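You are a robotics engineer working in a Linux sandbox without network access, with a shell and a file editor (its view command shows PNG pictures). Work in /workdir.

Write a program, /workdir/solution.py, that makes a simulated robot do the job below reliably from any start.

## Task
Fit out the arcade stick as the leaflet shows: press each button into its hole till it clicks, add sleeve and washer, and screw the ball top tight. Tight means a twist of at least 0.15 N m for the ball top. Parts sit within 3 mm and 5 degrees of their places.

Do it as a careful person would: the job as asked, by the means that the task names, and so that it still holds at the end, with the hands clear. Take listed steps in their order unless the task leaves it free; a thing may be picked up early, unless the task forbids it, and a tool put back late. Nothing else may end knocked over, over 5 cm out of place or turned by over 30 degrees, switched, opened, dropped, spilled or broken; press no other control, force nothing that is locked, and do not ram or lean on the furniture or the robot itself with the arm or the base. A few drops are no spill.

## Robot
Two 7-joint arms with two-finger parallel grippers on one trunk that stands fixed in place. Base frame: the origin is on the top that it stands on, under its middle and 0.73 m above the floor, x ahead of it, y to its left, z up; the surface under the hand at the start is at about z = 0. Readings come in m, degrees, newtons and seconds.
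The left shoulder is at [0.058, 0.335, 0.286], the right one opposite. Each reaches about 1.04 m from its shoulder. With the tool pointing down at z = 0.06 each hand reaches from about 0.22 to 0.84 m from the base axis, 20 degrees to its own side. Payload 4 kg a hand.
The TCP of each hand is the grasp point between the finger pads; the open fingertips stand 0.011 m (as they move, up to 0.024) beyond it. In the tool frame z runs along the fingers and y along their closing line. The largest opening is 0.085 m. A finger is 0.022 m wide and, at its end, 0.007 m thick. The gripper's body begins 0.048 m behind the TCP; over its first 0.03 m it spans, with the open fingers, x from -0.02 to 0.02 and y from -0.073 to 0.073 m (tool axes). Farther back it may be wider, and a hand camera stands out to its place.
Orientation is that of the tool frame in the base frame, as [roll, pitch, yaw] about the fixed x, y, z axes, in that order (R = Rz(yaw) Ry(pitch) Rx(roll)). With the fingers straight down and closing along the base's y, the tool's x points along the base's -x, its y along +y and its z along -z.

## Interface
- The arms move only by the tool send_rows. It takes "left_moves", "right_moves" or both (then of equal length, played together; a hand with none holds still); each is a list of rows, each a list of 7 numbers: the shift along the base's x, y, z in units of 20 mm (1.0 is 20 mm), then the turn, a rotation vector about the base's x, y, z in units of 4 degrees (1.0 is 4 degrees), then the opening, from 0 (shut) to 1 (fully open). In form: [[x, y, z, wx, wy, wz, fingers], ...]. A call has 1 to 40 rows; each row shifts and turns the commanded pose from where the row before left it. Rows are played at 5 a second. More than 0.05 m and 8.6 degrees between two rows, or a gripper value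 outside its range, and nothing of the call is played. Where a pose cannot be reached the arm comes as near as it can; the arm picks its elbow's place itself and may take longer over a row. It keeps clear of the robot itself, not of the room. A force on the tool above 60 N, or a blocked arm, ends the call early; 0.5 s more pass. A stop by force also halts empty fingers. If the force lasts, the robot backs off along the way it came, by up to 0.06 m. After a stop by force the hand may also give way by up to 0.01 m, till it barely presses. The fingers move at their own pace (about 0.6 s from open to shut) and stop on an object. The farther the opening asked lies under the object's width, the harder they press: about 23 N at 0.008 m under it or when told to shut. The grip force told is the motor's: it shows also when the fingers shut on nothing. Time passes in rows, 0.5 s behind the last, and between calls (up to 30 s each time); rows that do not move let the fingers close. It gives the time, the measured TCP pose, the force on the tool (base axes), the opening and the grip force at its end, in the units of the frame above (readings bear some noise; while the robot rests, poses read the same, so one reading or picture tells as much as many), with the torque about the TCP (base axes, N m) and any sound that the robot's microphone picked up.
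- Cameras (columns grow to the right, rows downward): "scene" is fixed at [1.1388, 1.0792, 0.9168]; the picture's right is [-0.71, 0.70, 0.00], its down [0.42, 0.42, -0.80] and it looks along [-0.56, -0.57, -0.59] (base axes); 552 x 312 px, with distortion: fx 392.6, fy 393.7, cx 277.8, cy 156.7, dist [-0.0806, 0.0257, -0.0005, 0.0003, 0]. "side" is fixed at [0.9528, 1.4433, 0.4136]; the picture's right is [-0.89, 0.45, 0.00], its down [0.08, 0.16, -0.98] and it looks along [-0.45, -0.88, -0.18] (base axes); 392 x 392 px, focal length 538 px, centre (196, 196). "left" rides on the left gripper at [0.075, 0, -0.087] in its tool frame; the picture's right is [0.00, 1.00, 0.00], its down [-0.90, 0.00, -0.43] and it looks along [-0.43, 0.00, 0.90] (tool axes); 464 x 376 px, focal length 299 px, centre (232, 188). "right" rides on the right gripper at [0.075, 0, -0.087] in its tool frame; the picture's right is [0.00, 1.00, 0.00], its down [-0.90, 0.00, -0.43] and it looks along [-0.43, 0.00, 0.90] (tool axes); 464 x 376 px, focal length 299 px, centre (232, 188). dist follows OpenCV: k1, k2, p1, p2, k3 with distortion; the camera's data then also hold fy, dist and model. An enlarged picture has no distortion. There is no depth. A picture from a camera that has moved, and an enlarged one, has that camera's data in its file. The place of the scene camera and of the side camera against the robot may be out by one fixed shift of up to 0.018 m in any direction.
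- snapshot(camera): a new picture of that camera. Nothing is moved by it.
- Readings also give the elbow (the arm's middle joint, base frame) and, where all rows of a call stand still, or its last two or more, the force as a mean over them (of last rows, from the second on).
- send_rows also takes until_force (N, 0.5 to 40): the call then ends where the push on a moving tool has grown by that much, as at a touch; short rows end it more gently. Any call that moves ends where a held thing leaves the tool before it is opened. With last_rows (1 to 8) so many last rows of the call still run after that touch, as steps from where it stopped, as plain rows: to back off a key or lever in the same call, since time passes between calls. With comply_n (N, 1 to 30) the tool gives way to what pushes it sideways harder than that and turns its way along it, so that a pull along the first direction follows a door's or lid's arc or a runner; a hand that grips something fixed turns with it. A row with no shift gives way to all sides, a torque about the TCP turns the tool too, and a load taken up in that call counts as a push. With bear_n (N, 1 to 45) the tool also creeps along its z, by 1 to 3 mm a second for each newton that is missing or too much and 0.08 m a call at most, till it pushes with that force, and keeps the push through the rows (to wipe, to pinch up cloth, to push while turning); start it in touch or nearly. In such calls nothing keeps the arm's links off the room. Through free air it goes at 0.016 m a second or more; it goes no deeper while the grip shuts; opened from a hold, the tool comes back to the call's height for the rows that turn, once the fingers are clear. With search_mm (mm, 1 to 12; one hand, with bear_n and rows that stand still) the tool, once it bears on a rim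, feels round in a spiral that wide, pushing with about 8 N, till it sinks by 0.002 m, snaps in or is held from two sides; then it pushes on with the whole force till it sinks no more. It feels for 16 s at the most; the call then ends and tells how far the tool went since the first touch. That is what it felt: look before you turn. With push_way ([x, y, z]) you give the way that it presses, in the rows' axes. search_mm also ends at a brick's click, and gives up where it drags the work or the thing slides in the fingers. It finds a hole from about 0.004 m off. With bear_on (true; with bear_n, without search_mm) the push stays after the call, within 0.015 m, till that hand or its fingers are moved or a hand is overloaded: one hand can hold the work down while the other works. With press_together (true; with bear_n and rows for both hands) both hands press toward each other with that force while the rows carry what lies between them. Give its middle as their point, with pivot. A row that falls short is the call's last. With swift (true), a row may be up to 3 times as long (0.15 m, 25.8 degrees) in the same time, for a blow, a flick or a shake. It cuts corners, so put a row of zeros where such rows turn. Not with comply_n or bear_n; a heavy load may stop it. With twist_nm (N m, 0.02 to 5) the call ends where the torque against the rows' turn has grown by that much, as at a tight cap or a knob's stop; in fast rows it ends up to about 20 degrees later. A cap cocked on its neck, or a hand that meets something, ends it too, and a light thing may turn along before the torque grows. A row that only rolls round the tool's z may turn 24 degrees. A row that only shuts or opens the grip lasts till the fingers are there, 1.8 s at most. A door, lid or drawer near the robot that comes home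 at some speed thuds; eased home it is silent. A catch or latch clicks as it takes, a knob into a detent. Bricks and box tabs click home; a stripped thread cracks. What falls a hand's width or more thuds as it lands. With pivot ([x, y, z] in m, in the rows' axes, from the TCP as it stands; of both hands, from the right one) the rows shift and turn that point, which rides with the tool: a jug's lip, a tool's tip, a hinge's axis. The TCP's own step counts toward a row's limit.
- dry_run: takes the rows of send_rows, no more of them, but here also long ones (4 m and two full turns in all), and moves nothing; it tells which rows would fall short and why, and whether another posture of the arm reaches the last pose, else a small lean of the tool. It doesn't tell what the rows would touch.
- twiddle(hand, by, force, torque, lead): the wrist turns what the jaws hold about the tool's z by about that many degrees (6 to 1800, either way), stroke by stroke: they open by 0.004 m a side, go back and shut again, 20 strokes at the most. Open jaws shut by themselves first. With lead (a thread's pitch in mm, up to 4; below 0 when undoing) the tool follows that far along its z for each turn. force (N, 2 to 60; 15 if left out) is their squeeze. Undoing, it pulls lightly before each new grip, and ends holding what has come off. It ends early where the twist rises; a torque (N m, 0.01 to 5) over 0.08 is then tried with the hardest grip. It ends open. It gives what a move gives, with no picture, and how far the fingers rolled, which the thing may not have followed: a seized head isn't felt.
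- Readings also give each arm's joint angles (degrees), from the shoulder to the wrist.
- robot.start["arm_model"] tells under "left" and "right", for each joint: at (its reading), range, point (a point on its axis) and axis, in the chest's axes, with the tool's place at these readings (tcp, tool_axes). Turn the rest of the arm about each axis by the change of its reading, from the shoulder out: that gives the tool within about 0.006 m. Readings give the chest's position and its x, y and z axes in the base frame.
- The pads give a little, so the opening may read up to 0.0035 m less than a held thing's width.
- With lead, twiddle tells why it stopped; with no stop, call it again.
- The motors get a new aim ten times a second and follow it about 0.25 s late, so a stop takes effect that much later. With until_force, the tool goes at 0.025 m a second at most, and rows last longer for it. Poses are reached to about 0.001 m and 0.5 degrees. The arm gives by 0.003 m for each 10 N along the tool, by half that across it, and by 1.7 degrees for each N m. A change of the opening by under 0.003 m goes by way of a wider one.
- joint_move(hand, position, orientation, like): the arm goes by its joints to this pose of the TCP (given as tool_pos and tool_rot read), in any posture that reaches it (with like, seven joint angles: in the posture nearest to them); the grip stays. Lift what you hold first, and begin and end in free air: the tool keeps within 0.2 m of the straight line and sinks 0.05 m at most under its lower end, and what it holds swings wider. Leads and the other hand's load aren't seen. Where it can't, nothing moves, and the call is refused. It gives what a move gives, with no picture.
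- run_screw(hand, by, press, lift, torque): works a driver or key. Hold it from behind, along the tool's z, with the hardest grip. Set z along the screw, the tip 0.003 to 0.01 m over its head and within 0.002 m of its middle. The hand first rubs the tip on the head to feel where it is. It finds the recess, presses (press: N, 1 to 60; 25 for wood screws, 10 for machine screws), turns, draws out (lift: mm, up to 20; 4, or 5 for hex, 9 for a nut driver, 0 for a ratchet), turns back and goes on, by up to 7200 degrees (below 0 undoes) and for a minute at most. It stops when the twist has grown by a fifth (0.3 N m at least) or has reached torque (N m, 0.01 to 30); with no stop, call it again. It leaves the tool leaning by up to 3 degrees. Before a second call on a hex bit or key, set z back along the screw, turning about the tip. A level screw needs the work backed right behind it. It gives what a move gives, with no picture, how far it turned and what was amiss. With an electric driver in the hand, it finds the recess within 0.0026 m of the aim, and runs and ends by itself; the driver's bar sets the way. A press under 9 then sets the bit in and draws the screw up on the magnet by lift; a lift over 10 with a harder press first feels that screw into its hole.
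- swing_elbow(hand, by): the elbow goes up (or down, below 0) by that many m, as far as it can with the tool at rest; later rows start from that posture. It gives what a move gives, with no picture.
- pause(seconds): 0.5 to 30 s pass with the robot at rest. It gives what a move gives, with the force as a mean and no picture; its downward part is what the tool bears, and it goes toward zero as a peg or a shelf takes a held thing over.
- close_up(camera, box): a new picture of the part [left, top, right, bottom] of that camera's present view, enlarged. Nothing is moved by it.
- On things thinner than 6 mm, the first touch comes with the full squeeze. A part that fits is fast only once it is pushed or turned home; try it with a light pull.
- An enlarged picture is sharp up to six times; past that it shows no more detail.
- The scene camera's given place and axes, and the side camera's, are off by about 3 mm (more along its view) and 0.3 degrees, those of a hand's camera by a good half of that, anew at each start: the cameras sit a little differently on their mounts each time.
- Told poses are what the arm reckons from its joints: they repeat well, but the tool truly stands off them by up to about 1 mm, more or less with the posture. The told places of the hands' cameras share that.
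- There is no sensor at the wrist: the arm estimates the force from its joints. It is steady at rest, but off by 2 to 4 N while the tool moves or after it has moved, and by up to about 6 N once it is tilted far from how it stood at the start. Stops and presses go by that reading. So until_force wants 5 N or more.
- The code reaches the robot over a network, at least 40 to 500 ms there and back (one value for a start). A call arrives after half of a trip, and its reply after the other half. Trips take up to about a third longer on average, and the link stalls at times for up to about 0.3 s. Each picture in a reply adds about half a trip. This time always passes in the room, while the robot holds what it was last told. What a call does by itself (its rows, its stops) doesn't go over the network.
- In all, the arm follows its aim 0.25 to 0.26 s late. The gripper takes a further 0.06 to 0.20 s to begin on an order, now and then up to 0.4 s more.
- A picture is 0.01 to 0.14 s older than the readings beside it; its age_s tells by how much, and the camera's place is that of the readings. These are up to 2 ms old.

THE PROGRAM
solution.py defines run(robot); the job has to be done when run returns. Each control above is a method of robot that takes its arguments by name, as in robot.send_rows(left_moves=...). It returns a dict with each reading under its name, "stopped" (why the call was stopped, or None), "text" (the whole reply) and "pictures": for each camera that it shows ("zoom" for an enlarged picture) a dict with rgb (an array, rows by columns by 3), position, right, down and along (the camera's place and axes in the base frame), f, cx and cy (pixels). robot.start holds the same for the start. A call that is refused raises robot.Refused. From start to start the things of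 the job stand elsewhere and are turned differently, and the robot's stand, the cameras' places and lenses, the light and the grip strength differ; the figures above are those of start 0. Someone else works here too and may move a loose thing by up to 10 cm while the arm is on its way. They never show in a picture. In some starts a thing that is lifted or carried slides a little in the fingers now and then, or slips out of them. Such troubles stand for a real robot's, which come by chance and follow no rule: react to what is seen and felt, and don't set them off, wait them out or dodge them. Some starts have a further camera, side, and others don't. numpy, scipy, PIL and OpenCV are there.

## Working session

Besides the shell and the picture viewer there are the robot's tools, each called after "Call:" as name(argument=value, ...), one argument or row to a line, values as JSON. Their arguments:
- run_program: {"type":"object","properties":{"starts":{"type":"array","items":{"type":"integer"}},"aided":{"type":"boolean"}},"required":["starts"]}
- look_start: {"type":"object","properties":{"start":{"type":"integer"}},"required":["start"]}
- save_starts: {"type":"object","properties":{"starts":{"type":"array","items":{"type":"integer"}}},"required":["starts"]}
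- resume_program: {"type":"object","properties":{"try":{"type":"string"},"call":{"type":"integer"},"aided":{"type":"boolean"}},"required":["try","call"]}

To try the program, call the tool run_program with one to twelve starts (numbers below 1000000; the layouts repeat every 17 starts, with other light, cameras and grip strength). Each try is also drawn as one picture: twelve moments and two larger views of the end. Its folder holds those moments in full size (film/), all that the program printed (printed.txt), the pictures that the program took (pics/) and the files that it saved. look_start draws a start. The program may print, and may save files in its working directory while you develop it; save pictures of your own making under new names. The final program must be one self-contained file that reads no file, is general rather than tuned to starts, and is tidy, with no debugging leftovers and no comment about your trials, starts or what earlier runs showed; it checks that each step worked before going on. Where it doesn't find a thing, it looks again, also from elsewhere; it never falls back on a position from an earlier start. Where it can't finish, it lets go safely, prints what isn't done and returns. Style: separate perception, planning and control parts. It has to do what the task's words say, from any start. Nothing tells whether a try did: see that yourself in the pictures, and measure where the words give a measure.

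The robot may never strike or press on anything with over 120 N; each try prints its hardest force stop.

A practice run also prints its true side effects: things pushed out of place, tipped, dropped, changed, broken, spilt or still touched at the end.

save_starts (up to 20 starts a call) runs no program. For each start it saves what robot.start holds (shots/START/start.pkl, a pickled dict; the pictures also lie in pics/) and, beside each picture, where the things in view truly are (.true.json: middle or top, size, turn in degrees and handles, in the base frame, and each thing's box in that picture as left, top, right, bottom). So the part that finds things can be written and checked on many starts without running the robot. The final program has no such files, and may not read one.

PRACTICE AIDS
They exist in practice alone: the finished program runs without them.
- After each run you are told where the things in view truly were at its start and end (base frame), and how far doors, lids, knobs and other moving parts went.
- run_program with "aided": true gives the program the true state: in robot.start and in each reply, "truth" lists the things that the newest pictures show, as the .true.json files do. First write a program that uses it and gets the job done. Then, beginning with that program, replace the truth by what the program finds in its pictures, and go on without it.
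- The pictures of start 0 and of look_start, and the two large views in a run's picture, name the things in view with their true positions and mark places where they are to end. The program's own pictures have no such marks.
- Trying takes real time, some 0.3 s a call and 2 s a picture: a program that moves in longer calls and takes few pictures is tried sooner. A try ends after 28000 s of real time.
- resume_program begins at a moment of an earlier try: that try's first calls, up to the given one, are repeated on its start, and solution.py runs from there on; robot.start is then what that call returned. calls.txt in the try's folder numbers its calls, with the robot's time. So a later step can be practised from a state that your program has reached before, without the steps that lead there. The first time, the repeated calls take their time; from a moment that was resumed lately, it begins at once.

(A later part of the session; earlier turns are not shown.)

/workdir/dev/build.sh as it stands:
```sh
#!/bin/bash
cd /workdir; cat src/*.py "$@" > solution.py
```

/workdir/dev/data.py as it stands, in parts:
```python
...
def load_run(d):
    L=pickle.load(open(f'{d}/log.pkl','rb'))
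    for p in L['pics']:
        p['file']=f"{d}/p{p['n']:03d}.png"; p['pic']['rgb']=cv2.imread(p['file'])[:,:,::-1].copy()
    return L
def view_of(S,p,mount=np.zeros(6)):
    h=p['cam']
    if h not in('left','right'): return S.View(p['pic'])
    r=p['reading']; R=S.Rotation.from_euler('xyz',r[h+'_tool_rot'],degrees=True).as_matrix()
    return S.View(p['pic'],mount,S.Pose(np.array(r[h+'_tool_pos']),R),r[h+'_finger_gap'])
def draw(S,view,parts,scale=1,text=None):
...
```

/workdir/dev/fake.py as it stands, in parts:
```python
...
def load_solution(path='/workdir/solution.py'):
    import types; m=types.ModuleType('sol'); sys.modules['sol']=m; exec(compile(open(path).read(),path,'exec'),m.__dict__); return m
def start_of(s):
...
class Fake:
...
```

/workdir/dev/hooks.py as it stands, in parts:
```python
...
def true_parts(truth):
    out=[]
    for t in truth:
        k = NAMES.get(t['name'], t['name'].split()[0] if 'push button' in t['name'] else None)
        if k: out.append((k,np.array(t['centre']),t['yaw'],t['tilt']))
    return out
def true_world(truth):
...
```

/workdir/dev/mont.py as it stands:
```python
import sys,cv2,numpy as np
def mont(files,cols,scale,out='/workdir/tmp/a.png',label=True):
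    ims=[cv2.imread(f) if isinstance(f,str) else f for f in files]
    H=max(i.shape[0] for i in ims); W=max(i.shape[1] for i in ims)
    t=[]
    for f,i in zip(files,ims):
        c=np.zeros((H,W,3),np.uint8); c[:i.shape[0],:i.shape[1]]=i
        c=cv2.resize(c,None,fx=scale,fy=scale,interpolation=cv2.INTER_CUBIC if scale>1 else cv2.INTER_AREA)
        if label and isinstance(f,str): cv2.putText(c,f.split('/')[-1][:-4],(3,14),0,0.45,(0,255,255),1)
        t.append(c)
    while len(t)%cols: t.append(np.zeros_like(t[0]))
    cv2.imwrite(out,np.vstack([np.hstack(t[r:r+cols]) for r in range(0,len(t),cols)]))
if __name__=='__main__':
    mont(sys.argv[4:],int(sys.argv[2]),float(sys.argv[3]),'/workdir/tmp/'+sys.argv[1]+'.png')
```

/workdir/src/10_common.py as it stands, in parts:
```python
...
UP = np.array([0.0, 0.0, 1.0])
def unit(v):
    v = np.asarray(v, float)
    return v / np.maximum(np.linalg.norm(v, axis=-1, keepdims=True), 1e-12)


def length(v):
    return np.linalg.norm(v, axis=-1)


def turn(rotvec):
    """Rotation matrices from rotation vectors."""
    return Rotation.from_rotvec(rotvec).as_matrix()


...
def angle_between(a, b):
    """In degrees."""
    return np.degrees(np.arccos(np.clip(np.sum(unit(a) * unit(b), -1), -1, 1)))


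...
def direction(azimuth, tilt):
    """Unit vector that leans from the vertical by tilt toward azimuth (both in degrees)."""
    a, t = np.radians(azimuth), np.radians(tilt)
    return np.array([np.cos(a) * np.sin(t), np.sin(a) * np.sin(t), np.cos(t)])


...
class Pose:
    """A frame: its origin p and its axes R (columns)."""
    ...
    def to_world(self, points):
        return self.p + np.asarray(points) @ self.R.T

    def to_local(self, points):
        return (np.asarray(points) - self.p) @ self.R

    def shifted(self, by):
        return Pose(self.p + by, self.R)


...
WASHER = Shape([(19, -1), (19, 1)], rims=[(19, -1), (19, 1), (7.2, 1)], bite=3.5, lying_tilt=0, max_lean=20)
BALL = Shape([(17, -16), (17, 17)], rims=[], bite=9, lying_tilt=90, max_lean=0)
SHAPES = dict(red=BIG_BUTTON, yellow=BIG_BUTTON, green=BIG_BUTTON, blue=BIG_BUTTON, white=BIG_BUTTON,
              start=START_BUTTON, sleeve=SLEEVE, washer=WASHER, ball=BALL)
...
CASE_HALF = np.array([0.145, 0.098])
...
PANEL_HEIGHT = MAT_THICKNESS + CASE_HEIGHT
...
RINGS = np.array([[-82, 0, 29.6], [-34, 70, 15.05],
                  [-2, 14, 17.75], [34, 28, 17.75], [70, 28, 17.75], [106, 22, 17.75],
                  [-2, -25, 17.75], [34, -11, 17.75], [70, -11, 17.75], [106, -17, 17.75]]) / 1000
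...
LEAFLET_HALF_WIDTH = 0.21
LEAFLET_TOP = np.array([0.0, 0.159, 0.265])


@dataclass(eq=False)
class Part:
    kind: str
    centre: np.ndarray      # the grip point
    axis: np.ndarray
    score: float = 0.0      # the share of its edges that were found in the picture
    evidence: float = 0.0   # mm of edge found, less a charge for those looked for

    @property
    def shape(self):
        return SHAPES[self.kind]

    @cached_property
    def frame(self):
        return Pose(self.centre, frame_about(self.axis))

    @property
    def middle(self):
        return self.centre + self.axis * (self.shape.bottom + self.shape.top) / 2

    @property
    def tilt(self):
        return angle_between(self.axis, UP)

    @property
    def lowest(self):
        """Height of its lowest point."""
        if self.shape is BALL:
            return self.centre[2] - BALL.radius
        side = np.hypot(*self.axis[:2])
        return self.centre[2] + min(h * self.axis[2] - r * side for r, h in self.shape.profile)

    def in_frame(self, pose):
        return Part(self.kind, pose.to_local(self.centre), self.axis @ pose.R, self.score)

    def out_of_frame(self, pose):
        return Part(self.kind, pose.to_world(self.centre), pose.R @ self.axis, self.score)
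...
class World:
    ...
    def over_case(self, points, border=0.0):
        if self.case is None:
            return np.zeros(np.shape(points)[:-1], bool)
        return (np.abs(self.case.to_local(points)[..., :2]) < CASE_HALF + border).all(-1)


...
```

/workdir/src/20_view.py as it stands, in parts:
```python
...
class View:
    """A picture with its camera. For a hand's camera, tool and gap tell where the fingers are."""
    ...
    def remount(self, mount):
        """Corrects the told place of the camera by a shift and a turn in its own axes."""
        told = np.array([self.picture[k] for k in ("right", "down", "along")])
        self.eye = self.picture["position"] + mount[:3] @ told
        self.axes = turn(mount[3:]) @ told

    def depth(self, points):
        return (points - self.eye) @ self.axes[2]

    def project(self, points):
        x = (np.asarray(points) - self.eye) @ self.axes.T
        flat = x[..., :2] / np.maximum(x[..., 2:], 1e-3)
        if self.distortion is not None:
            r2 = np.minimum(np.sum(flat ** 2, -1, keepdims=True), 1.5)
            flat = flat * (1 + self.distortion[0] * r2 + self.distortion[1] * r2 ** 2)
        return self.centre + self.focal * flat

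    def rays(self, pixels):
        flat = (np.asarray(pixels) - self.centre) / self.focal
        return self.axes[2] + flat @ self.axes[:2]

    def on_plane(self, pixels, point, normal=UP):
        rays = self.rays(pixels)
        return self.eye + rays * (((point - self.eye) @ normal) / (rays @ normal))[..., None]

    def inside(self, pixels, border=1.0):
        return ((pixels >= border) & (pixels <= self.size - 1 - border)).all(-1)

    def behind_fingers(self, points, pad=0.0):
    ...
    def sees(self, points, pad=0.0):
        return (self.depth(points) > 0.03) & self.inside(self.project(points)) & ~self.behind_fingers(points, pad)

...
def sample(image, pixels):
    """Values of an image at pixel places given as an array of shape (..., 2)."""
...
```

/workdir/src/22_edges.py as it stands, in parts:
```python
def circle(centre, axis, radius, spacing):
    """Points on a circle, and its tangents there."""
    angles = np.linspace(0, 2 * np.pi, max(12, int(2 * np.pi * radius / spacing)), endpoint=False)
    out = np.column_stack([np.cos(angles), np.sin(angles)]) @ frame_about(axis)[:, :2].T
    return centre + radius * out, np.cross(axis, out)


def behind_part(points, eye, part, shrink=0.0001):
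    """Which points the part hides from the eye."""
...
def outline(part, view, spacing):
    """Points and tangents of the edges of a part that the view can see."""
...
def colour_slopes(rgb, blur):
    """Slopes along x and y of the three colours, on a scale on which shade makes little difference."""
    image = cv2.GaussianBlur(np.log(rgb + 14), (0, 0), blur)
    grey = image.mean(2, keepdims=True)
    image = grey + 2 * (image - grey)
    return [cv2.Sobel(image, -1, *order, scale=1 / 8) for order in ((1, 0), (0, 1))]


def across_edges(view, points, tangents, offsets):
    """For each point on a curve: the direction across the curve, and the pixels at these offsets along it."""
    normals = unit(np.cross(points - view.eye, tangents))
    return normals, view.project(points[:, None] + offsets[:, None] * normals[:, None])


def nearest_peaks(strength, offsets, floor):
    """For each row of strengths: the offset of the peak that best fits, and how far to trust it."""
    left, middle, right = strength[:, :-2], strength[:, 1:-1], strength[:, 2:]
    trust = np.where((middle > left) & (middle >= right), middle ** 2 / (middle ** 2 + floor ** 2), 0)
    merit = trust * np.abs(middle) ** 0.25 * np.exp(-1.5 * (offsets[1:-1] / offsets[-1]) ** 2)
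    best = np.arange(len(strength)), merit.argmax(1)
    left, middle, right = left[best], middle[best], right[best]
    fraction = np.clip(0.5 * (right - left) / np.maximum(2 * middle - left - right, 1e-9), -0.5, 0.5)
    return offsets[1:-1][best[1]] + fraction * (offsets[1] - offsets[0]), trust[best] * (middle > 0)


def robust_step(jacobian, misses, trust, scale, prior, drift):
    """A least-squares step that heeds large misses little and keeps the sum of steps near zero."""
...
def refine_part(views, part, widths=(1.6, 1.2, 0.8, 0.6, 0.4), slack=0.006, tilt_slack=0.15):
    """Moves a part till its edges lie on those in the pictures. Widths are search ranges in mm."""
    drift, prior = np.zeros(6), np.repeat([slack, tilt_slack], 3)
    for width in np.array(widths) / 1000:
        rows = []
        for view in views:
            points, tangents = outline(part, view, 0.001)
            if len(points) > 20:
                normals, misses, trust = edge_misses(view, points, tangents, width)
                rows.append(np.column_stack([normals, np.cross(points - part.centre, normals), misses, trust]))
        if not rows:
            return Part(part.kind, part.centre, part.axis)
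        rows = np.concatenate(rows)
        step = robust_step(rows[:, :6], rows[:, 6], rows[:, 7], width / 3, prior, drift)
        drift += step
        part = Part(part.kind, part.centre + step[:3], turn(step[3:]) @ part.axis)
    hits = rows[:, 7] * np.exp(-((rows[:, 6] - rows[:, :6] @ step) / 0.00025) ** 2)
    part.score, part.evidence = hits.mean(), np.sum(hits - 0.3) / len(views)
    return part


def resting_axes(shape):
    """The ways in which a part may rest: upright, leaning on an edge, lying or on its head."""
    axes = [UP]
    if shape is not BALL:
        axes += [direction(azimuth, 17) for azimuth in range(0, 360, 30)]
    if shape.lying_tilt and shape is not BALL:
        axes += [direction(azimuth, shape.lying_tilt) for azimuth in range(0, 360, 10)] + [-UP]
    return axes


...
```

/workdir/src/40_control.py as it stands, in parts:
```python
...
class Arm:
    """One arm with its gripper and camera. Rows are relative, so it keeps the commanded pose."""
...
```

```bash
cd /workdir && python3 - <<'E'
s=open('src/22_edges.py').read()
a=s.index('def resting_axes')
s=s[:a].rstrip()+'\n\n\n'
s=s.replace('''                rows.append(np.column_stack([normals, np.cross(points - part.centre, normals), misses, trust]))
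''','''                rows.append(np.column_stack([normals, np.cross(points - part.centre, normals), misses, trust,
                                             shown_length(view, points, tangents)]))
''').replace("step = robust_step(rows[:, :6], rows[:, 6], rows[:, 7], width / 3, prior, drift)","step = robust_step(rows[:, :6], rows[:, 6], rows[:, 7] * rows[:, 8], width / 3, prior, drift)")
s=s.replace("part.score, part.evidence = hits.mean(), np.sum(hits - 0.3) / len(views)","part.score, part.evidence = np.average(hits, weights=rows[:, 8]), (hits - 0.3) @ rows[:, 8] / len(views)")
s=s.replace('''def nearest_peaks(''','''def shown_length(view, points, tangents):
    return length(np.cross(unit(points - view.eye), tangents))


def nearest_peaks(''')
open('src/22_edges.py','w').write(s)
s=open('src/20_view.py').read()
s=s.replace('''    @cached_property
    def slopes''','''    @cached_property
    def pixels(self):
        return np.stack(np.meshgrid(np.arange(self.size[0]), np.arange(self.size[1])), -1)

    @cached_property
    def open_pixels(self):
        """1 where the fingers leave the view free, else 0."""
        hidden = self.behind_fingers(self.eye + 0.3 * self.rays(self.pixels[2::4, 2::4]), 0.003)
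        return cv2.resize((~hidden).astype(np.float32), tuple(self.size), interpolation=cv2.INTER_NEAREST)

    def read(self, image, points):
        """Values of an image of this view where the points show; 0 where they don't."""
        pixels = self.project(points)
        return sample(image * self.open_pixels, pixels) * (self.inside(pixels) & (self.depth(points) > 0.05))

    @cached_property
    def slopes''')
open('src/20_view.py','w').write(s)
s=open('src/10_common.py').read()
s=s.replace('''LEAFLET_TOP = np.array([0.0, 0.159, 0.265])
''','''LEAFLET_TOP = np.array([0.0, 0.159, 0.265])
# Its drawings: left, right, bottom and top in mm from the lower left corner, and how dark each is.
LEAFLET_DRAWINGS = ((34, 116, 192, 241, 1), (153, 272, 179, 215, 0.6), (300, 387, 192, 241, 0.5),
                    (32, 118, 103, 152, 0.5), (176, 274, 90, 147, 0.6), (310, 410, 90, 147, 0.6),
                    (39, 135, 6, 49, 0.6), (149, 253, 15, 78, 1), (290, 389, 5, 72, 1))
''')
open('src/10_common.py','w').write(s)
E
cat > src/24_parts.py <<'E'
HUES = dict(red=(-14, 12, 0.5), ball=(-14, 12, 0.5), start=(13, 27, 0.68), yellow=(35, 66, 0.55),
            green=(100, 170, 0.25), blue=(195, 255, 0.25), cloth=(24, 35, 0.63))    # from, to, least saturation


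def colour_map(view, kind, pixel):
    """How well each pixel has the colour of a kind, from 0 to 1; pixel is the width of a pixel."""
    def hsv(rgb):
        return cv2.split(cv2.cvtColor(np.asarray(rgb, np.float32) + 3, cv2.COLOR_RGB2HSV))

    def ramp(value, zero, one):
        return np.clip((value - zero) / (one - zero), 0, 1)

    hue, saturation, value = hsv(cv2.GaussianBlur(view.rgb, (0, 0), 0.7))
    if kind in HUES:
        low, high, least = HUES[kind]
        return ((hue - low) % 360 < high - low) * ramp(saturation, least - 0.06, least + 0.06)
    small = cv2.resize(view.rgb, None, fx=pixel / 0.003, fy=pixel / 0.003, interpolation=cv2.INTER_AREA)
    around = cv2.medianBlur(np.pad(small.astype(np.uint8), ((11, 11), (11, 11), (0, 0)), "reflect"), 23)
    _, usual_saturation, usual_value = hsv(cv2.resize(around[11:-11, 11:-11], tuple(view.size)))
    if kind == "white":
        return ramp(saturation / (usual_saturation + 0.01), 0.9, 0.65) * ramp(value / usual_value, 0.55, 0.8)
    return ramp(value / usual_value, 0.7, 0.4) * ramp(saturation - usual_saturation, 0.35, 0.15)


def spot_parts(view, kind, height):
    """Places at about this height where the picture has a blob of the kind's colour, the best first."""
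    pixel = view.depth(view.on_plane(view.centre, height * UP)) / view.focal[0]
    if not 0 < pixel < 0.004:
        return []
    colour, size = colour_map(view, kind, pixel), 0.5 * SHAPES[kind].radius / pixel
    blobs = cv2.GaussianBlur(colour * view.open_pixels, (0, 0), size) - cv2.GaussianBlur(colour, (0, 0), 3 * size)
    peaks = np.argwhere((blobs == ndimage.maximum_filter(blobs, int(4 * size))) & (blobs > 0.16))
    peaks = peaks[np.argsort(-blobs[tuple(peaks.T)])]
    points = view.on_plane(peaks[:, ::-1], height * UP)
    return [p for p in points if 0.1 < view.depth(p) < 0.7 and view.inside(view.project(p), 0.012 / pixel)]


def resting_guesses(view, kind, near, floor):
    """The ways in which a part may rest on the floor: upright, leaning on an edge, lying or on its head."""
    shape, axes = SHAPES[kind], [UP]
    if shape is not BALL:
        axes += [direction(azimuth, 17) for azimuth in range(0, 360, 30)]
    if shape not in (BALL, WASHER):
        axes += [direction(azimuth, shape.lying_tilt) for azimuth in range(0, 360, 8)] + [-UP]
    guesses = []
    for axis in axes:
        part = Part(kind, np.zeros(3), axis)
        middle = view.on_plane(view.project(near), (floor + part.middle[2] - part.lowest) * UP)
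        guesses.append(Part(kind, middle - part.middle, axis))
    return guesses


def search_part(view, guesses, reach, colour):
    """Slides each guess across the picture by up to reach; gives those that fit best, the best first."""
    pixel = view.depth(guesses[0].middle) / view.focal[0]
    shrink = min(1.0, pixel / 0.0005)
    rgb, colour = (cv2.resize(x, None, fx=shrink, fy=shrink, interpolation=cv2.INTER_AREA) for x in (view.rgb, colour))
    gx, gy = colour_slopes(rgb, 0.7)
    slope = gx + 1j * gy
    edges = ndimage.gaussian_filter(np.sum(slope ** 2, 2) / (np.sum(np.abs(slope) ** 2, 2) + 0.04 ** 2), 1.0)
    half = int(reach * shrink / pixel)

    def patches(image, pixels):
        u, v = np.clip((pixels + 0.5) * shrink, 0, np.array(image.shape[::-1]) - 1).astype(int).T
        return np.lib.stride_tricks.sliding_window_view(np.pad(image, half), (2 * half + 1,) * 2)[v, u]

    found = []
    for guess in guesses:
        points, tangents = outline(guess, view, 0.002)
        if len(points) < 12:
            continue
        pixels = across_edges(view, points, tangents, np.array([0, 0.001]))[1]
        weights = shown_length(view, points, tangents)
        wanted = weights * (unit(pixels[:, 1] - pixels[:, 0]) @ [1, -1j]) ** 2
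        match = np.tensordot(wanted, patches(edges, pixels[:, 0]), 1).real / np.sqrt(weights.sum())
        match += 2 * patches(colour, view.project(0.85 * points[::5] + 0.15 * guess.middle)).mean(0)
        row, column = np.unravel_index(match.argmax(), match.shape)
        there = view.project(guess.centre) + (np.array([column, row]) - half) / shrink
        found.append((match.max(), Part(guess.kind, view.on_plane(there, guess.centre, view.axes[2]), guess.axis)))
    return [part for _, part in sorted(found, key=lambda pair: -pair[0])]


def colour_share(view, part, colour):
    """How much of a part's face in the picture has its colour."""
    points = outline(part, view, 0.002)[0]
    if len(points) < 12:
        return 0.0
    face = np.zeros(colour.shape, np.uint8)
    cv2.fillConvexPoly(face, cv2.convexHull(view.project(points).astype(np.int32)), 1)
    return np.average(colour, weights=face * view.open_pixels + 1e-9)


def match_part(view, guesses, reach):
    """The part near one of the guesses that the picture bears out best, or None."""
    colour = colour_map(view, guesses[0].kind, view.depth(guesses[0].middle) / view.focal[0])
    ranked = search_part(view, guesses, reach, colour)
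    tries = [p for p in ranked if p.tilt < 45][:3] + [p for p in ranked if p.tilt >= 45][:4]
    tries += [p for p in ranked if p.tilt < 1 and p not in tries]
    parts = [refine_part([view], p) for p in tries]
    parts = [p for p in parts if p.score > 0.48 and colour_share(view, p, colour) > 0.25]
    return max(parts, key=lambda p: p.evidence, default=None)


def identify_part(view, kind, near, floor):
    """The part that a close-up shows at a blob of the kind's colour, or None."""
    kinds = next((pair for pair in (("red", "ball"), ("sleeve", "washer")) if kind in pair), (kind,))
    parts = [match_part(view, resting_guesses(view, k, near, floor), 0.014) for k in kinds]
    return max(filter(None, parts), key=lambda p: p.evidence, default=None)


E
cat > src/26_scene.py <<'E'
def table_grid(low, high, cell):
    x, y = np.meshgrid(np.arange(low[0], high[0], cell), np.arange(low[1], high[1], cell), indexing="ij")
    return np.stack([x, y, np.zeros_like(x)], -1)


def place_pattern(evidence, grid, points, weights, yaws):
    """Tries a pattern of weighted points all over a grid at these yaws (degrees).

    evidence(points) gives what the pictures show at points in space. Returns (score, pose) for each yaw.
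    """
    cell = grid[1, 0, 0] - grid[0, 0, 0]
    margin = int(length(points[:, :2]).max() / cell) + 2
    heights, layer = np.unique(points[:, 2].round(4), return_inverse=True)
    layers = [np.pad(evidence(grid + z * UP).astype(np.float32), margin) for z in heights]
    rows, columns = grid.shape[:2]
    found = []
    for yaw in yaws:
        R = turn(np.radians(yaw) * UP)
        score = np.zeros((rows, columns), np.float32)
        for k, (i, j), weight in zip(layer, np.rint((points @ R.T)[:, :2] / cell).astype(int) + margin, weights):
            cv2.scaleAdd(layers[k][i:i + rows, j:j + columns], float(weight), score, score)
        found.append((score.max() / np.abs(weights).sum(), Pose(grid.reshape(-1, 3)[score.argmax()], R)))
    return sorted(found, key=lambda pair: -pair[0])


def contrast(view, fine, coarse, full):
    """Brightness against the surroundings, from -1 to 1; a ratio of exp(full) counts in full."""
    grey = np.log(view.rgb.min(2) + 10)
    return np.clip((cv2.GaussianBlur(grey, (0, 0), fine) - cv2.GaussianBlur(grey, (0, 0), coarse)) / full, -1, 1)


def find_leaflet(views):
    """The leaflet's frame, from its dark drawings on white, or None."""
    u, v = (x.ravel() for x in np.meshgrid(np.arange(10, 420, 16), np.arange(12, 260, 18)))
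    dark = sum(d * ((u > left) & (u < right) & (v > low) & (v < high)) for left, right, low, high, d in LEAFLET_DRAWINGS)
    points = (np.outer(u - 210, [1, 0, 0]) + np.outer(v, unit(LEAFLET_TOP))) / 1000
    images = [contrast(view, 1.5, 14, 0.25) for view in views]

    def evidence(where):
        return sum(view.read(image, where) for view, image in zip(views, images))

    found = place_pattern(evidence, table_grid((-0.1, -0.7), (1.1, 1.0), 0.008), points, dark.mean() - dark,
                          range(-180, 1, 3))
    score, pose = found[0]
    rival = next(s for s, other in found if angle_between(other.R[:, 0], pose.R[:, 0]) > 25)
    return pose if score > 0.3 and score > 1.4 * rival else None, score, rival, pose


def ring_points(spacing):
    """Points and tangents on the printed rings, in the case's frame, but not where two rings meet."""
    points, tangents = (np.concatenate(x) for x in zip(*(circle(np.r_[x, y, 0], UP, r, spacing) for x, y, r in RINGS)))
    apart = np.abs(length(points[:, None, :2] - RINGS[:, :2]) - RINGS[:, 2])
    keep = np.sort(apart, 1)[:, 1] > 0.003
    return points[keep], tangents[keep]


def guess_case(view):
    """Rough frames of the case, from the white lines on its dark panel; the best first."""
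    rings = ring_points(0.008)[0]
    rim = np.concatenate([np.linspace(a, b, 16) for a, b in (((-1, -1), (1, -1)), ((1, -1), (1, 1)),
                                                              ((1, 1), (-1, 1)), ((-1, 1), (-1, -1)))])
    flat = np.concatenate([rings[:, :2], rim * (CASE_HALF - 0.002), rim * (CASE_HALF - 0.009),
                           np.repeat(RINGS[2:, :2], 3, 0) + np.tile([[0.008, 0], [-0.004, 0.007], [-0.004, -0.007]], (8, 1))])
    weights = np.r_[np.ones(len(rings) + len(rim)), -np.ones(len(rim)), np.full(24, -2.0)]
    image = contrast(view, 1.5, 6, 0.3)
    below = view.on_plane(view.centre, PANEL_HEIGHT * UP)
    found = place_pattern(lambda where: view.read(image, where), table_grid(below - 0.36, below + 0.36, 0.003),
                          np.column_stack([flat, np.full(len(flat), PANEL_HEIGHT)]), weights, range(0, 360, 3))
    rival = next(pair for pair in found if angle_between(pair[1].R[:, 0], found[0][1].R[:, 0]) > 20)
    return [(score, pose.shifted(PANEL_HEIGHT * UP)) for score, pose in (found[0], rival)]


def ring_misses(view, case, width, covers):
    """How far the white rings lie from where the case's frame puts them; covers are parts that may hide them."""
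    points, tangents = ring_points(0.002)
    points, tangents = case.to_world(points), tangents @ case.R.T
    seen = view.sees(points, 0.003)
    for part in covers:
        seen &= ~behind_part(points, view.eye, part, -0.0006)
    offsets = np.linspace(-width - 0.001, width + 0.001, 29)
    normals, pixels = across_edges(view, points[seen], tangents[seen], offsets)
    pixel = view.depth(case.p) / view.focal[0]
    lines = sample(contrast(view, max(0.7, 0.0003 / pixel), max(2.0, 0.0012 / pixel), 2.0), pixels)
    return (points[seen], normals, *nearest_peaks(lines, offsets, 0.02))


def fit_case(views, case, mount, covers=(), widths=(4, 3, 2, 1, 0.6), calibrate=False):
    """Moves the case, and the camera's mount if asked, till the rings lie on those in the pictures.

    Returns the case's frame, the mount and the share of the rings that was found.
    """
    prior = np.r_[0.01, 0.01, 0.003, 0.03, 0.03, 0.1, np.repeat([0.002, 0.004] if calibrate else [1e-7, 1e-7], 3)]
    drift = np.r_[np.zeros(6), mount * calibrate]
    for width in np.array(widths) / 1000:
        rows = []
        for view in views:
            view.remount(mount)
            points, normals, misses, trust = ring_misses(view, case, width, covers)
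            rows.append(np.column_stack([normals, np.cross(points - case.p, normals), -normals @ view.axes.T,
                                         np.cross(points - view.eye, normals) @ view.axes.T, misses, trust]))
        rows = np.concatenate(rows)
        if len(rows) < 60:
            return case, mount, 0.0
        step = robust_step(rows[:, :12], rows[:, 12], rows[:, 13], width / 4, prior, drift)
        drift += step
        case, mount = Pose(case.p + step[:3], turn(step[3:6]) @ case.R), mount + step[6:]
    return case, mount, np.mean(rows[:, 13] * (np.abs(rows[:, 12] - rows[:, :12] @ step) < 0.0004))


E
dev/build.sh dev/hooks.py dev/e5.py; cat > tmp/p4.py <<'E'
import sys; sys.path.insert(0,'/workdir/dev')
from data import *
from fake import *
S=load_solution()
for s in range(17):
    d=start_of(s); w=S.true_world(d['truth']); f=Fake(S,s); views=[]
    for c,p in d['pictures'].items():
        if c=='side': continue
        if c in('left','right'): a=S.Arm(f,c); views.append(S.View(p,tool=a.pose,gap=a.gap))
        else: views.append(S.View(p))
    t=time.time(); ok,sc,rv,pose=S.find_leaflet(views)
    print(s,ok is not None,'%.2f %.2f'%(sc,rv),w.leaflet.to_local(pose.p)[:2].round(3),S.angle_between(pose.R[:,0],w.leaflet.R[:,0]).round(),round(time.time()-t,1))
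for d in sorted(glob.glob('/workdir/runs/009*')):
    L=load_run(d); w=S.true_world(L['start']['truth'])
    for p in L['pics']:
        if p['zoom'] or p['cam']!='left': continue
        v=view_of(S,p); t=time.time(); g=S.guess_case(v); out=[]
        for sc,c in g:
            c2,m,share=S.fit_case([v],c,np.zeros(6)); out.append(('%.2f %.2f'%(sc,share),((c2.p-w.case.p)*1000).round(1).tolist(),round(S.angle_between(c2.R[:,0],w.case.R[:,0]),1)))
        if v.sees(w.case.p[None])[0] or max(float(o[0][-4:]) for o in out)>0.3: print(d[-2:],p['n'],v.sees(w.case.p[None]),out,round(time.time()-t,1))
E
python3 tmp/p4.py 2>&1 | sed 's/np.float[0-9]*//g'
```

```text
0 True 0.75 0.37 [-0.018  0.003] 0.0 0.3
1 True 0.80 0.38 [-0.01   0.007] 0.0 0.2
2 True 0.89 0.34 [-0.006  0.004] 0.0 0.3
3 True 0.74 0.31 [0.005 0.003] 3.0 0.3
4 True 0.68 0.37 [-0.016  0.027] 3.0 0.3
5 True 0.61 0.39 [0.028 0.021] 0.0 0.3
6 True 0.88 0.42 [ 0.006 -0.001] 0.0 0.3
7 True 0.79 0.38 [0.012 0.01 ] 0.0 0.3
8 True 0.67 0.35 [0.005 0.01 ] 0.0 0.3
9 True 0.82 0.33 [-0.022  0.01 ] 0.0 0.2
10 True 0.66 0.42 [-0.008  0.009] 0.0 0.3
11 True 0.61 0.35 [ 0.002 -0.001] 0.0 0.2
12 True 0.99 0.36 [0.006 0.015] 0.0 0.3
13 True 0.77 0.41 [-0.011  0.01 ] 3.0 0.3
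14 True 0.71 0.39 [0.012 0.033] 0.0 0.3
15 True 0.56 0.39 [ 0.006 -0.007] 3.0 0.2
16 True 0.72 0.33 [0.022 0.004] 0.0 0.3
17 3 [ True] [('0.69 0.72', [0.3, -2.0, 0.5], (0.3)), ('0.30 0.25', [-32.2, -61.7, -0.9], (179.5))] 0.4
17 5 [ True] [('0.54 0.85', [-0.9, -1.2, -0.5], (0.1)), ('0.29 0.35', [-57.1, -89.1, -0.2], (179.9))] 0.4
18 4 [ True] [('0.56 0.57', [-0.0, -0.1, 0.3], (0.5)), ('0.29 0.07', [1.8, -3.0, -2.2], (178.8))] 0.4
18 24 [False] [('0.21 0.86', [0.8, -1.3, -0.2], (0.9)), ('0.16 0.20', [-94.2, -135.0, -1.8], (179.4))] 0.4
22 3 [ True] [('0.54 0.68', [-0.0, 2.4, -0.1], (0.2)), ('0.24 0.06', [-1.9, 0.6, -0.4], (178.6))] 0.4
22 6 [ True] [('0.47 0.91', [0.7, 1.8, 0.9], (1.1)), ('0.22 0.21', [65.9, -39.1, -1.5], (93.0))] 0.4
27 4 [ True] [('0.57 0.64', [-2.6, 1.2, -1.6], (0.3)), ('0.28 0.09', [58.8, 11.7, -1.2], (179.3))] 0.4
28 4 [ True] [('0.63 0.54', [-4.2, 2.7, -1.7], (0.4)), ('0.30 0.26', [63.7, -2.6, -4.4], (179.5))] 0.4
28 8 [ True] [('0.54 0.60', [-5.7, -0.2, -1.0], (0.6)), ('0.29 0.34', [26.0, -0.8, -2.5], (179.6))] 0.4
28 24 [ True] [('0.36 0.80', [-3.1, 4.1, -2.2], (0.4)), ('0.18 0.28', [28.9, 3.0, -1.9], (179.5))] 0.4
31 3 [ True] [('0.56 0.57', [-1.9, -1.0, -3.1], (1.2)), ('0.30 0.30', [-33.9, -1.6, -1.2], (178.7))] 0.4
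31 5 [ True] [('0.54 0.88', [-3.0, -0.5, -0.8], (0.3)), ('0.25 0.42', [-35.1, -1.4, -0.6], (179.9))] 0.4
```

```bash
cd /workdir && cat > tmp/p5.py <<'E'
import sys; sys.path.insert(0,'/workdir/dev')
from data import *
from fake import *
S=load_solution()
ims=[]; COL=dict(red=(0,0,255),start=(0,128,255),yellow=(0,255,255),green=(0,255,0),blue=(255,0,0),white=(255,255,255),sleeve=(255,0,255),washer=(255,255,0))
for d in sorted(glob.glob('/workdir/runs/009*')):
    L=load_run(d); w=S.true_world(L['start']['truth']); TP=S.true_parts(L['start']['truth'])
    for p in L['pics']:
        if p['zoom'] or p['cam']!='left': continue
        v=view_of(S,p); im=draw(S,v,[]); im[v.open_pixels==0,1]+=40; miss=[]; nf={}
        for k in COL:
            c=[x for x in S.spot_parts(v,k,0.022) if w.leaflet.to_local(x)[1]<0 and not w.over_case(v.on_plane(v.project(x),w.case.p),0.005)]
            for x in c: cv2.circle(im,tuple(v.project(x).astype(int)),6+list(COL).index(k),COL[k],1)
            mine=[t[1] for t in TP if t[0]==k or (k=='red' and t[0]=='ball')]
            for t in mine:
                if v.inside(v.project(t),20) and v.sees(t[None],0.008)[0]:
                    e=min([S.length(v.on_plane(v.project(x),t)-t) for x in c]+[9])
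                    if e>0.011: miss.append((k,round(e*1000)))
            nf[k]=[i for i,x in enumerate(c) if min(S.length(x-t) for t in mine)>0.02]
        print(d[-2:],p['n'],'miss',miss,'false',{k:x for k,x in nf.items() if x}); ims.append(im)
mont(ims[:20],5,0.8)
E
python3 tmp/p5.py 2>&1 | sed 's/np.float[0-9]*//g'
```

```text
17 3 miss [] false {'white': [0, 1, 2, 3, 4, 5], 'sleeve': [0, 1, 2]}
17 5 miss [] false {'white': [1, 2, 3, 4, 5, 6, 7, 8, 9], 'sleeve': [1, 2, 3, 5, 6, 7, 8, 9, 10], 'washer': [0, 2, 3, 4, 5]}
17 12 miss [] false {'start': [0, 1, 2], 'white': [0, 1, 2, 3, 4, 5, 6, 7, 8], 'sleeve': [0, 1, 2, 3, 4, 5, 6, 7, 8, 9, 10, 11, 12, 13], 'washer': [0, 1, 2, 3, 4, 5]}
17 15 miss [] false {'white': [0, 1, 2, 3, 4, 5, 6, 7, 8, 9, 10, 11, 12, 13], 'sleeve': [1, 3, 4, 5, 6, 7, 8, 9, 10, 11, 12, 13, 14, 15, 16, 17, 18, 19, 20, 21, 22, 23], 'washer': [1, 2, 3, 4, 5, 6]}
17 20 miss [] false {'white': [1, 2, 3, 4, 5, 6, 7, 8, 9, 10, 11, 12, 13, 14, 15, 16, 17, 18, 19], 'sleeve': [1, 2, 3, 4, 5, 6, 7, 8, 9, 10, 11, 12, 13, 14, 15, 16, 17, 18, 19, 20, 21], 'washer': [0, 1, 2, 3, 4, 5, 6, 7]}
18 4 miss [] false {'white': [0, 1, 2, 3, 4], 'sleeve': [0, 1, 2, 3, 4, 5, 6, 7, 8, 9], 'washer': [1, 2]}
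18 7 miss [] false {'start': [0, 1], 'white': [1, 2, 3, 4, 5, 6, 7, 8, 9, 10, 11], 'sleeve': [0, 1, 2, 3, 4, 5, 6, 7, 8, 9, 10, 11, 12, 13, 14, 15, 16, 17, 18, 19, 20, 21, 22], 'washer': [0, 2, 3, 4, 5]}
18 15 miss [('sleeve', 12)] false {'white': [0, 1, 2, 3, 4, 5, 6], 'sleeve': [0, 1, 2, 3, 4, 5, 6, 7, 8, 9, 10, 11, 12], 'washer': [0, 1, 2, 3]}
18 20 miss [] false {'red': [2], 'start': [1], 'white': [0, 1, 2, 3, 4, 5, 6, 7, 8, 9, 10, 11], 'sleeve': [0, 1, 2, 3, 4, 5, 6, 7, 8, 9, 10, 11, 12, 13, 14, 15, 16, 17], 'washer': [0]}
18 24 miss [] false {'white': [1, 2, 3, 4, 5, 6, 7, 8], 'sleeve': [0, 1, 2, 3, 4, 5, 6, 7, 8, 9, 10], 'washer': [1, 2, 3]}
22 3 miss [] false {'white': [0, 1, 2, 3, 4], 'sleeve': [0, 1], 'washer': [1]}
22 6 miss [] false {'white': [1, 2, 3, 4], 'sleeve': [0, 2, 3, 4, 5, 6, 7, 8, 9, 10, 11, 12, 13, 14, 15, 16, 17, 18, 19, 20, 21, 22], 'washer': [1, 2, 3, 4, 5, 6, 7, 8, 9]}
22 16 miss [] false {'start': [0, 1], 'white': [0, 1, 2], 'sleeve': [1, 2, 3, 4, 5, 6, 7, 8, 9, 10, 11, 12, 13, 14, 15], 'washer': [0, 1, 2, 3, 4, 5]}
22 19 miss [] false {'start': [1, 2, 3, 4], 'white': [0, 1, 2, 3, 4, 5, 6, 7, 8], 'sleeve': [2, 3, 4, 5, 6, 7, 8, 9, 10, 11, 12, 13, 14, 15, 16, 17, 18, 19, 20, 21, 22, 23], 'washer': [1, 2, 3, 4]}
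22 22 miss [] false {'white': [1, 2, 3, 4, 5, 6, 7, 8, 9, 10], 'sleeve': [0, 1, 2, 3, 4, 5, 6, 7, 8, 9, 10, 11, 12, 13, 14, 15, 16], 'washer': [0, 1, 2, 3, 4]}
27 4 miss [] false {'white': [1, 2, 3, 4], 'sleeve': [1, 2, 3, 4], 'washer': [0]}
27 8 miss [('red', 285), ('yellow', 15)] false {'start': [0, 1], 'yellow': [0, 2], 'white': [1, 2, 3, 4, 5, 6, 7, 8, 9], 'sleeve': [0, 1, 2, 3, 4, 5, 6, 7, 8, 9, 10, 11, 12, 13, 14, 15, 16, 17, 18, 19, 20, 21, 22], 'washer': [0, 2, 3, 4, 5, 6]}
27 17 miss [] false {'start': [0], 'white': [0, 1, 2, 3, 4, 5], 'sleeve': [0, 1, 2, 3, 4, 5, 6, 7, 8, 9, 10, 11, 12, 13], 'washer': [0, 1, 2, 3, 4]}
27 19 miss [] false {'white': [0, 1, 2, 3, 4, 5, 6, 7, 8, 9, 10, 11, 12, 13], 'sleeve': [0, 1, 2, 3, 4, 5, 6, 7, 8, 9, 10, 11, 12, 13, 14, 15, 16], 'washer': [0, 1, 2, 3, 4, 5, 6]}
27 23 miss [] false {'white': [1, 2, 3, 4, 5, 6, 7, 8, 9, 10, 11, 12, 13], 'sleeve': [1, 3, 4, 5, 6, 7, 8, 9, 10, 11, 12, 13, 14, 15, 16, 17, 18, 19, 20, 21, 22, 23, 24], 'washer': [1, 2, 3, 4]}
28 4 miss [('washer', 17)] false {'white': [1, 2, 3, 4, 5, 6, 7, 8, 9], 'sleeve': [0, 1, 2, 3, 4], 'washer': [0, 1]}
28 8 miss [] false {'white': [1, 2, 3, 4, 5, 6, 7], 'sleeve': [0, 1, 2, 3, 4, 5, 6], 'washer': [1, 2, 3]}
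28 11 miss [] false {'start': [1], 'white': [1, 2, 3, 4, 5, 6, 7, 8, 9, 10, 11], 'sleeve': [1, 2, 3, 4, 5, 6, 7, 8, 9, 10, 11, 12], 'washer': [0, 2, 3, 4, 5, 6]}
28 20 miss [] false {'white': [1, 2, 3, 4, 5, 6, 7, 8, 9, 10], 'sleeve': [2, 3, 4, 5, 6, 7, 8, 9, 10, 11, 12], 'washer': [1, 2]}
28 24 miss [] false {'white': [0, 1, 2, 3, 4, 5, 6, 7, 8, 9], 'sleeve': [0, 1, 2, 3, 4], 'washer': [0, 1, 2, 3]}
31 3 miss [] false {'white': [0, 1, 2, 3, 4, 5]}
31 5 miss [] false {'white': [1, 2, 3, 4], 'sleeve': [1, 2, 3, 4, 5, 6, 8, 9, 10, 11, 12, 13, 14, 15, 16, 17, 18, 19, 20, 21], 'washer': [1, 2, 3, 4, 5, 6]}
31 13 miss [('washer', 14)] false {'start': [0, 1, 2, 3], 'white': [1, 2, 3, 4, 5], 'sleeve': [0, 1, 2, 3, 4, 5, 6, 7, 8, 9, 10, 11, 12, 13, 14, 15, 16, 17, 18, 19, 20, 21, 22], 'washer': [0, 1, 3, 4, 5]}
31 16 miss [] false {'start': [1, 2, 3], 'white': [1, 2, 3, 4, 5, 6, 7, 8, 9, 10, 11, 12, 13, 14, 15, 16], 'sleeve': [0, 1, 2, 3, 5, 6, 7, 8, 9, 10, 11, 12, 13, 14, 15, 16, 17, 18, 19, 20, 21, 22, 23, 24, 25, 26, 27, 28, 29, 30, 31, 32], 'washer': [2, 3, 4, 5, 6, 7, 8, 9, 10, 11]}
31 20 miss [] false {'white': [0, 1, 2, 3, 4, 5, 7], 'sleeve': [1, 2, 3, 4, 5, 6, 7, 8, 9, 10], 'washer': [1, 2, 3, 4, 5]}
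```

View /workdir/tmp/a.png

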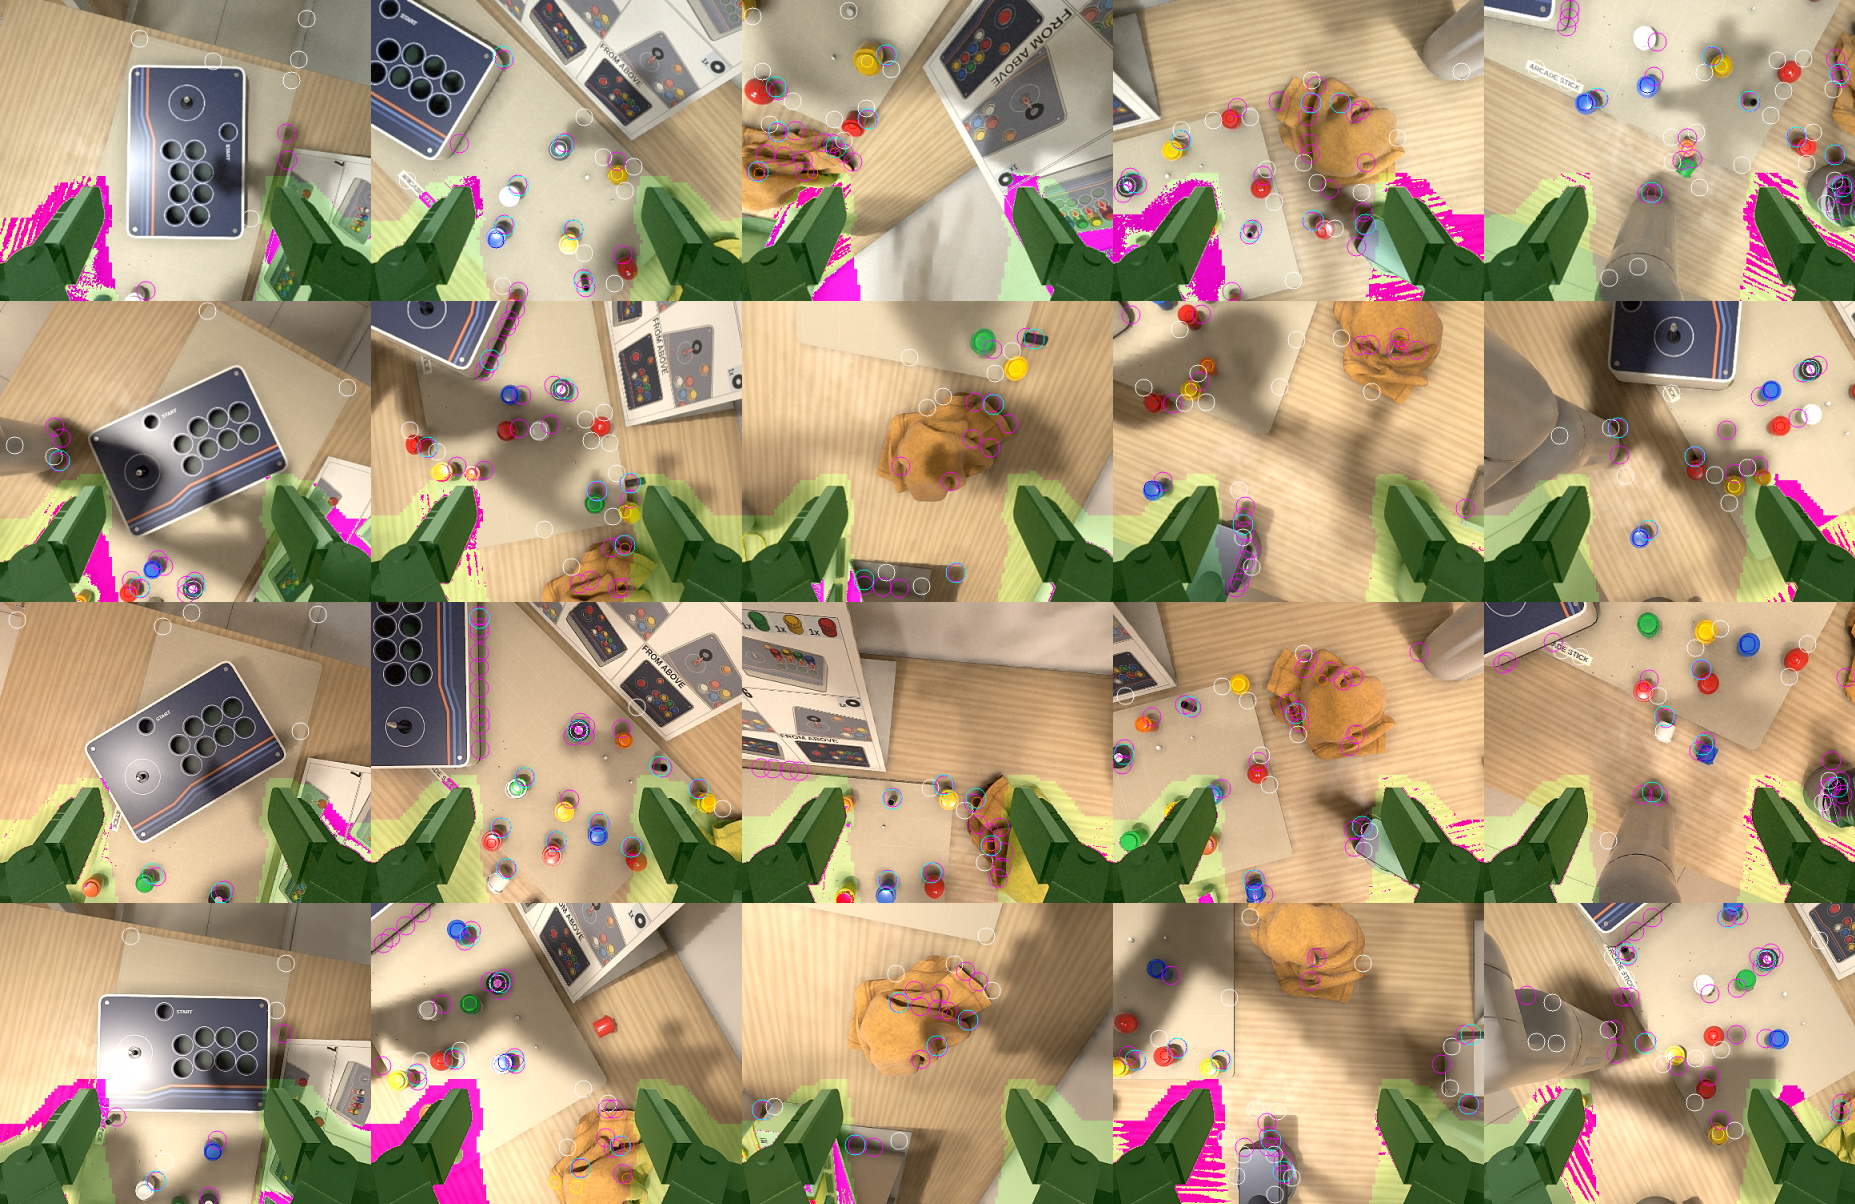

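```bash
cd /workdir && python3 - <<'E'
s=open('src/24_parts.py').read()
a=s.index("    blobs = cv2.GaussianBlur(colour"); b=s.index("def resting_guesses")
s=s[:a]+'''    blobs = cv2.GaussianBlur(colour * view.open_pixels, (0, 0), size)
    peaks = np.argwhere((blobs == ndimage.maximum_filter(blobs, int(3 * size))) & (blobs > 0.2))[:, ::-1]
    ring = circle(np.zeros(3), UP, 0.03, 0.015)[0][:, :2] / pixel
    around = np.sort(sample(cv2.GaussianBlur(colour, (0, 0), size), peaks[:, None] + ring), 1)[:, -5:].mean(1)
    strength = sample(blobs, peaks) - around
    order = [k for k in np.argsort(-strength) if strength[k] > 0.17 and view.inside(peaks[k], 0.012 / pixel)]
    return [p for p in view.on_plane(peaks[order], height * UP) if 0.1 < view.depth(p) < 0.7]


'''+s[b:]
s=s.replace("floor), 0.014) for k","floor), 0.016) for k")
s=s.replace('ramp(saturation / (usual_saturation + 0.01), 0.9, 0.65) * ramp(value / usual_value, 0.55, 0.8)','ramp(saturation / (usual_saturation + 0.01), 0.85, 0.6) * ramp(value / usual_value, 0.55, 0.9)')
s=s.replace("ramp(value / usual_value, 0.7, 0.4) * ramp(saturation - usual_saturation, 0.35, 0.15)","ramp(value / usual_value, 0.7, 0.3) * ramp(saturation - usual_saturation, 0.35, 0.0)")
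open('src/24_parts.py','w').write(s)
s=open('tmp/p5.py').read()
s=s.replace("""            nf[k]=[i for i,x in enumerate(c) if min(S.length(x-t) for t in mine)>0.02]""","""            if k in('sleeve','washer','white'): c=[x for x in c if all(S.length(x-t[1])>0.028 for t in TP if t[0] not in('sleeve','washer','white'))]
            f=[min(S.length(x-t) for t in mine)>0.02 for x in c]; nf[k]=(sum(f),f.index(False) if False in f else None) if sum(f) else None""").replace("mont(ims[:20],5,0.8)","")
open('tmp/p5.py','w').write(s)
E
dev/build.sh dev/hooks.py dev/e5.py; python3 tmp/p5.py 2>&1 | sed 's/np.[a-z]*[0-9]*//g' | tr -d "'" 
cat > tmp/p6.py <<'E'
import sys; sys.path.insert(0,'/workdir/dev')
from data import *
from fake import *
S=load_solution()
t0=time.time(); rng=np.random.default_rng(1); sc=[]
for d in sorted(glob.glob('/workdir/runs/009*')):
    L=load_run(d)
    for p in L['pics']:
        if not p['zoom']: continue
        v=view_of(S,p); k=p['note']['kind']; mid=p['note']['middle']
        tr=min(S.true_parts(L['start']['truth']),key=lambda t:S.length(t[1]-mid))
        for kk in sorted({k,'white','sleeve'}|({'start','yellow','red'} if k in('start','yellow','red') else set())):
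            b=S.identify_part(v,kk,mid+np.r_[rng.uniform(-0.006,0.006,2),0],0.003)
            right=b is not None and b.kind==k and S.length(b.middle-mid)<0.009 and abs(b.tilt-tr[3])<6
            if kk==k and right: sc.append((round(b.score,2),k))
            if (kk==k and not right) or (kk!=k and b is not None and not right): print(d[-2:],p['n'],k,'as',kk,'->',b and (b.kind,((b.middle-mid)*1000).round(1),round(b.tilt),round(b.score,2),round(b.evidence)))
print(time.time()-t0,sorted(sc)[:12])
E
python3 tmp/p6.py 2>&1 | sed 's/np.float[0-9]*//g'
```

```text
17 3 miss [] false {white: ((5), None), sleeve: ((2), None)}
17 5 miss [] false {white: ((7), 0), sleeve: ((3), 0), washer: ((2), 1)}
17 12 miss [] false {start: ((3), None), white: ((4), None), sleeve: ((9), None), washer: ((2), None)}
17 15 miss [] false {white: ((11), None), sleeve: ((10), 0), washer: ((1), 0)}
17 20 miss [] false {white: ((7), 0), sleeve: ((7), 0), washer: ((3), None)}
18 4 miss [] false {white: ((2), None), sleeve: ((2), None)}
18 7 miss [] false {start: ((2), None), white: ((5), 0), sleeve: ((10), None), washer: ((1), 0)}
18 15 miss [] false {white: ((3), None), sleeve: ((8), 0), washer: ((3), None)}
18 20 miss [] false {red: ((1), 0), start: ((1), 0), white: ((3), None), sleeve: ((10), None)}
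18 24 miss [] false {white: ((5), 0), sleeve: ((5), None)}
22 3 miss [] false {white: ((1), None), sleeve: ((1), None)}
22 6 miss [] false {white: ((2), 0), sleeve: ((11), 0), washer: ((2), 0)}
22 16 miss [] false {start: ((1), None), white: ((1), None), sleeve: ((7), 2), washer: ((2), None)}
22 19 miss [] false {start: ((3), 0), white: ((2), None), sleeve: ((10), 0), washer: ((1), 1)}
22 22 miss [] false {white: ((3), 0), sleeve: ((6), None), washer: ((1), None)}
27 4 miss [] false {white: ((2), 0), sleeve: ((1), 0)}
27 8 miss [(red, 285), (yellow, 15)] false {start: ((2), None), yellow: ((1), 0), white: ((6), 0), sleeve: ((14), None)}
27 17 miss [] false {start: ((1), None), white: ((2), None), sleeve: ((11), None), washer: ((1), None)}
27 19 miss [] false {white: ((9), None), sleeve: ((10), None), washer: ((1), None)}
27 23 miss [] false {white: ((5), 0), sleeve: ((9), 0), washer: ((2), 0)}
28 4 miss [(washer, 17)] false {white: ((8), 0), sleeve: ((6), None), washer: ((1), None)}
28 8 miss [] false {white: ((3), 0), sleeve: ((4), None), washer: ((1), 0)}
28 11 miss [] false {start: ((1), 0), white: ((4), 0), sleeve: ((4), 0), washer: ((1), 0)}
28 20 miss [] false {white: ((9), 0), sleeve: ((5), 0), washer: ((1), 0)}
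28 24 miss [] false {white: ((7), None), sleeve: ((4), None)}
31 3 miss [] false {}
31 5 miss [] false {white: ((2), 0), sleeve: ((13), 1), washer: ((2), 0)}
31 13 miss [(washer, 13)] false {start: ((3), None), white: ((4), 0), sleeve: ((16), None), washer: ((4), 3)}
31 16 miss [] false {start: ((2), 0), white: ((8), 0), sleeve: ((16), 0), washer: ((5), 2)}
31 20 miss [] false {white: ((6), 1), sleeve: ((4), 0), washer: ((1), 1)}
22 23 blue as sleeve -> ('sleeve', array([  5.2,   6.4, -10.3]), 85, (0.58), 36)
27 12 blue as white -> ('white', array([-1.6,  2.9, -0.6]), 0, (0.86), 265)
28 9 blue as white -> ('white', array([-4.4,  0.1,  0.9]), 0, (0.7), 183)
129.1345887184143 [((0.49), 'yellow'), ((0.5), 'green'), ((0.55), 'red'), ((0.57), 'start'), ((0.59), 'yellow'), ((0.6), 'blue'), ((0.62), 'white'), ((0.64), 'green'), ((0.64), 'yellow'), ((0.65), 'green'), ((0.65), 'red'), ((0.66), 'start')]
```

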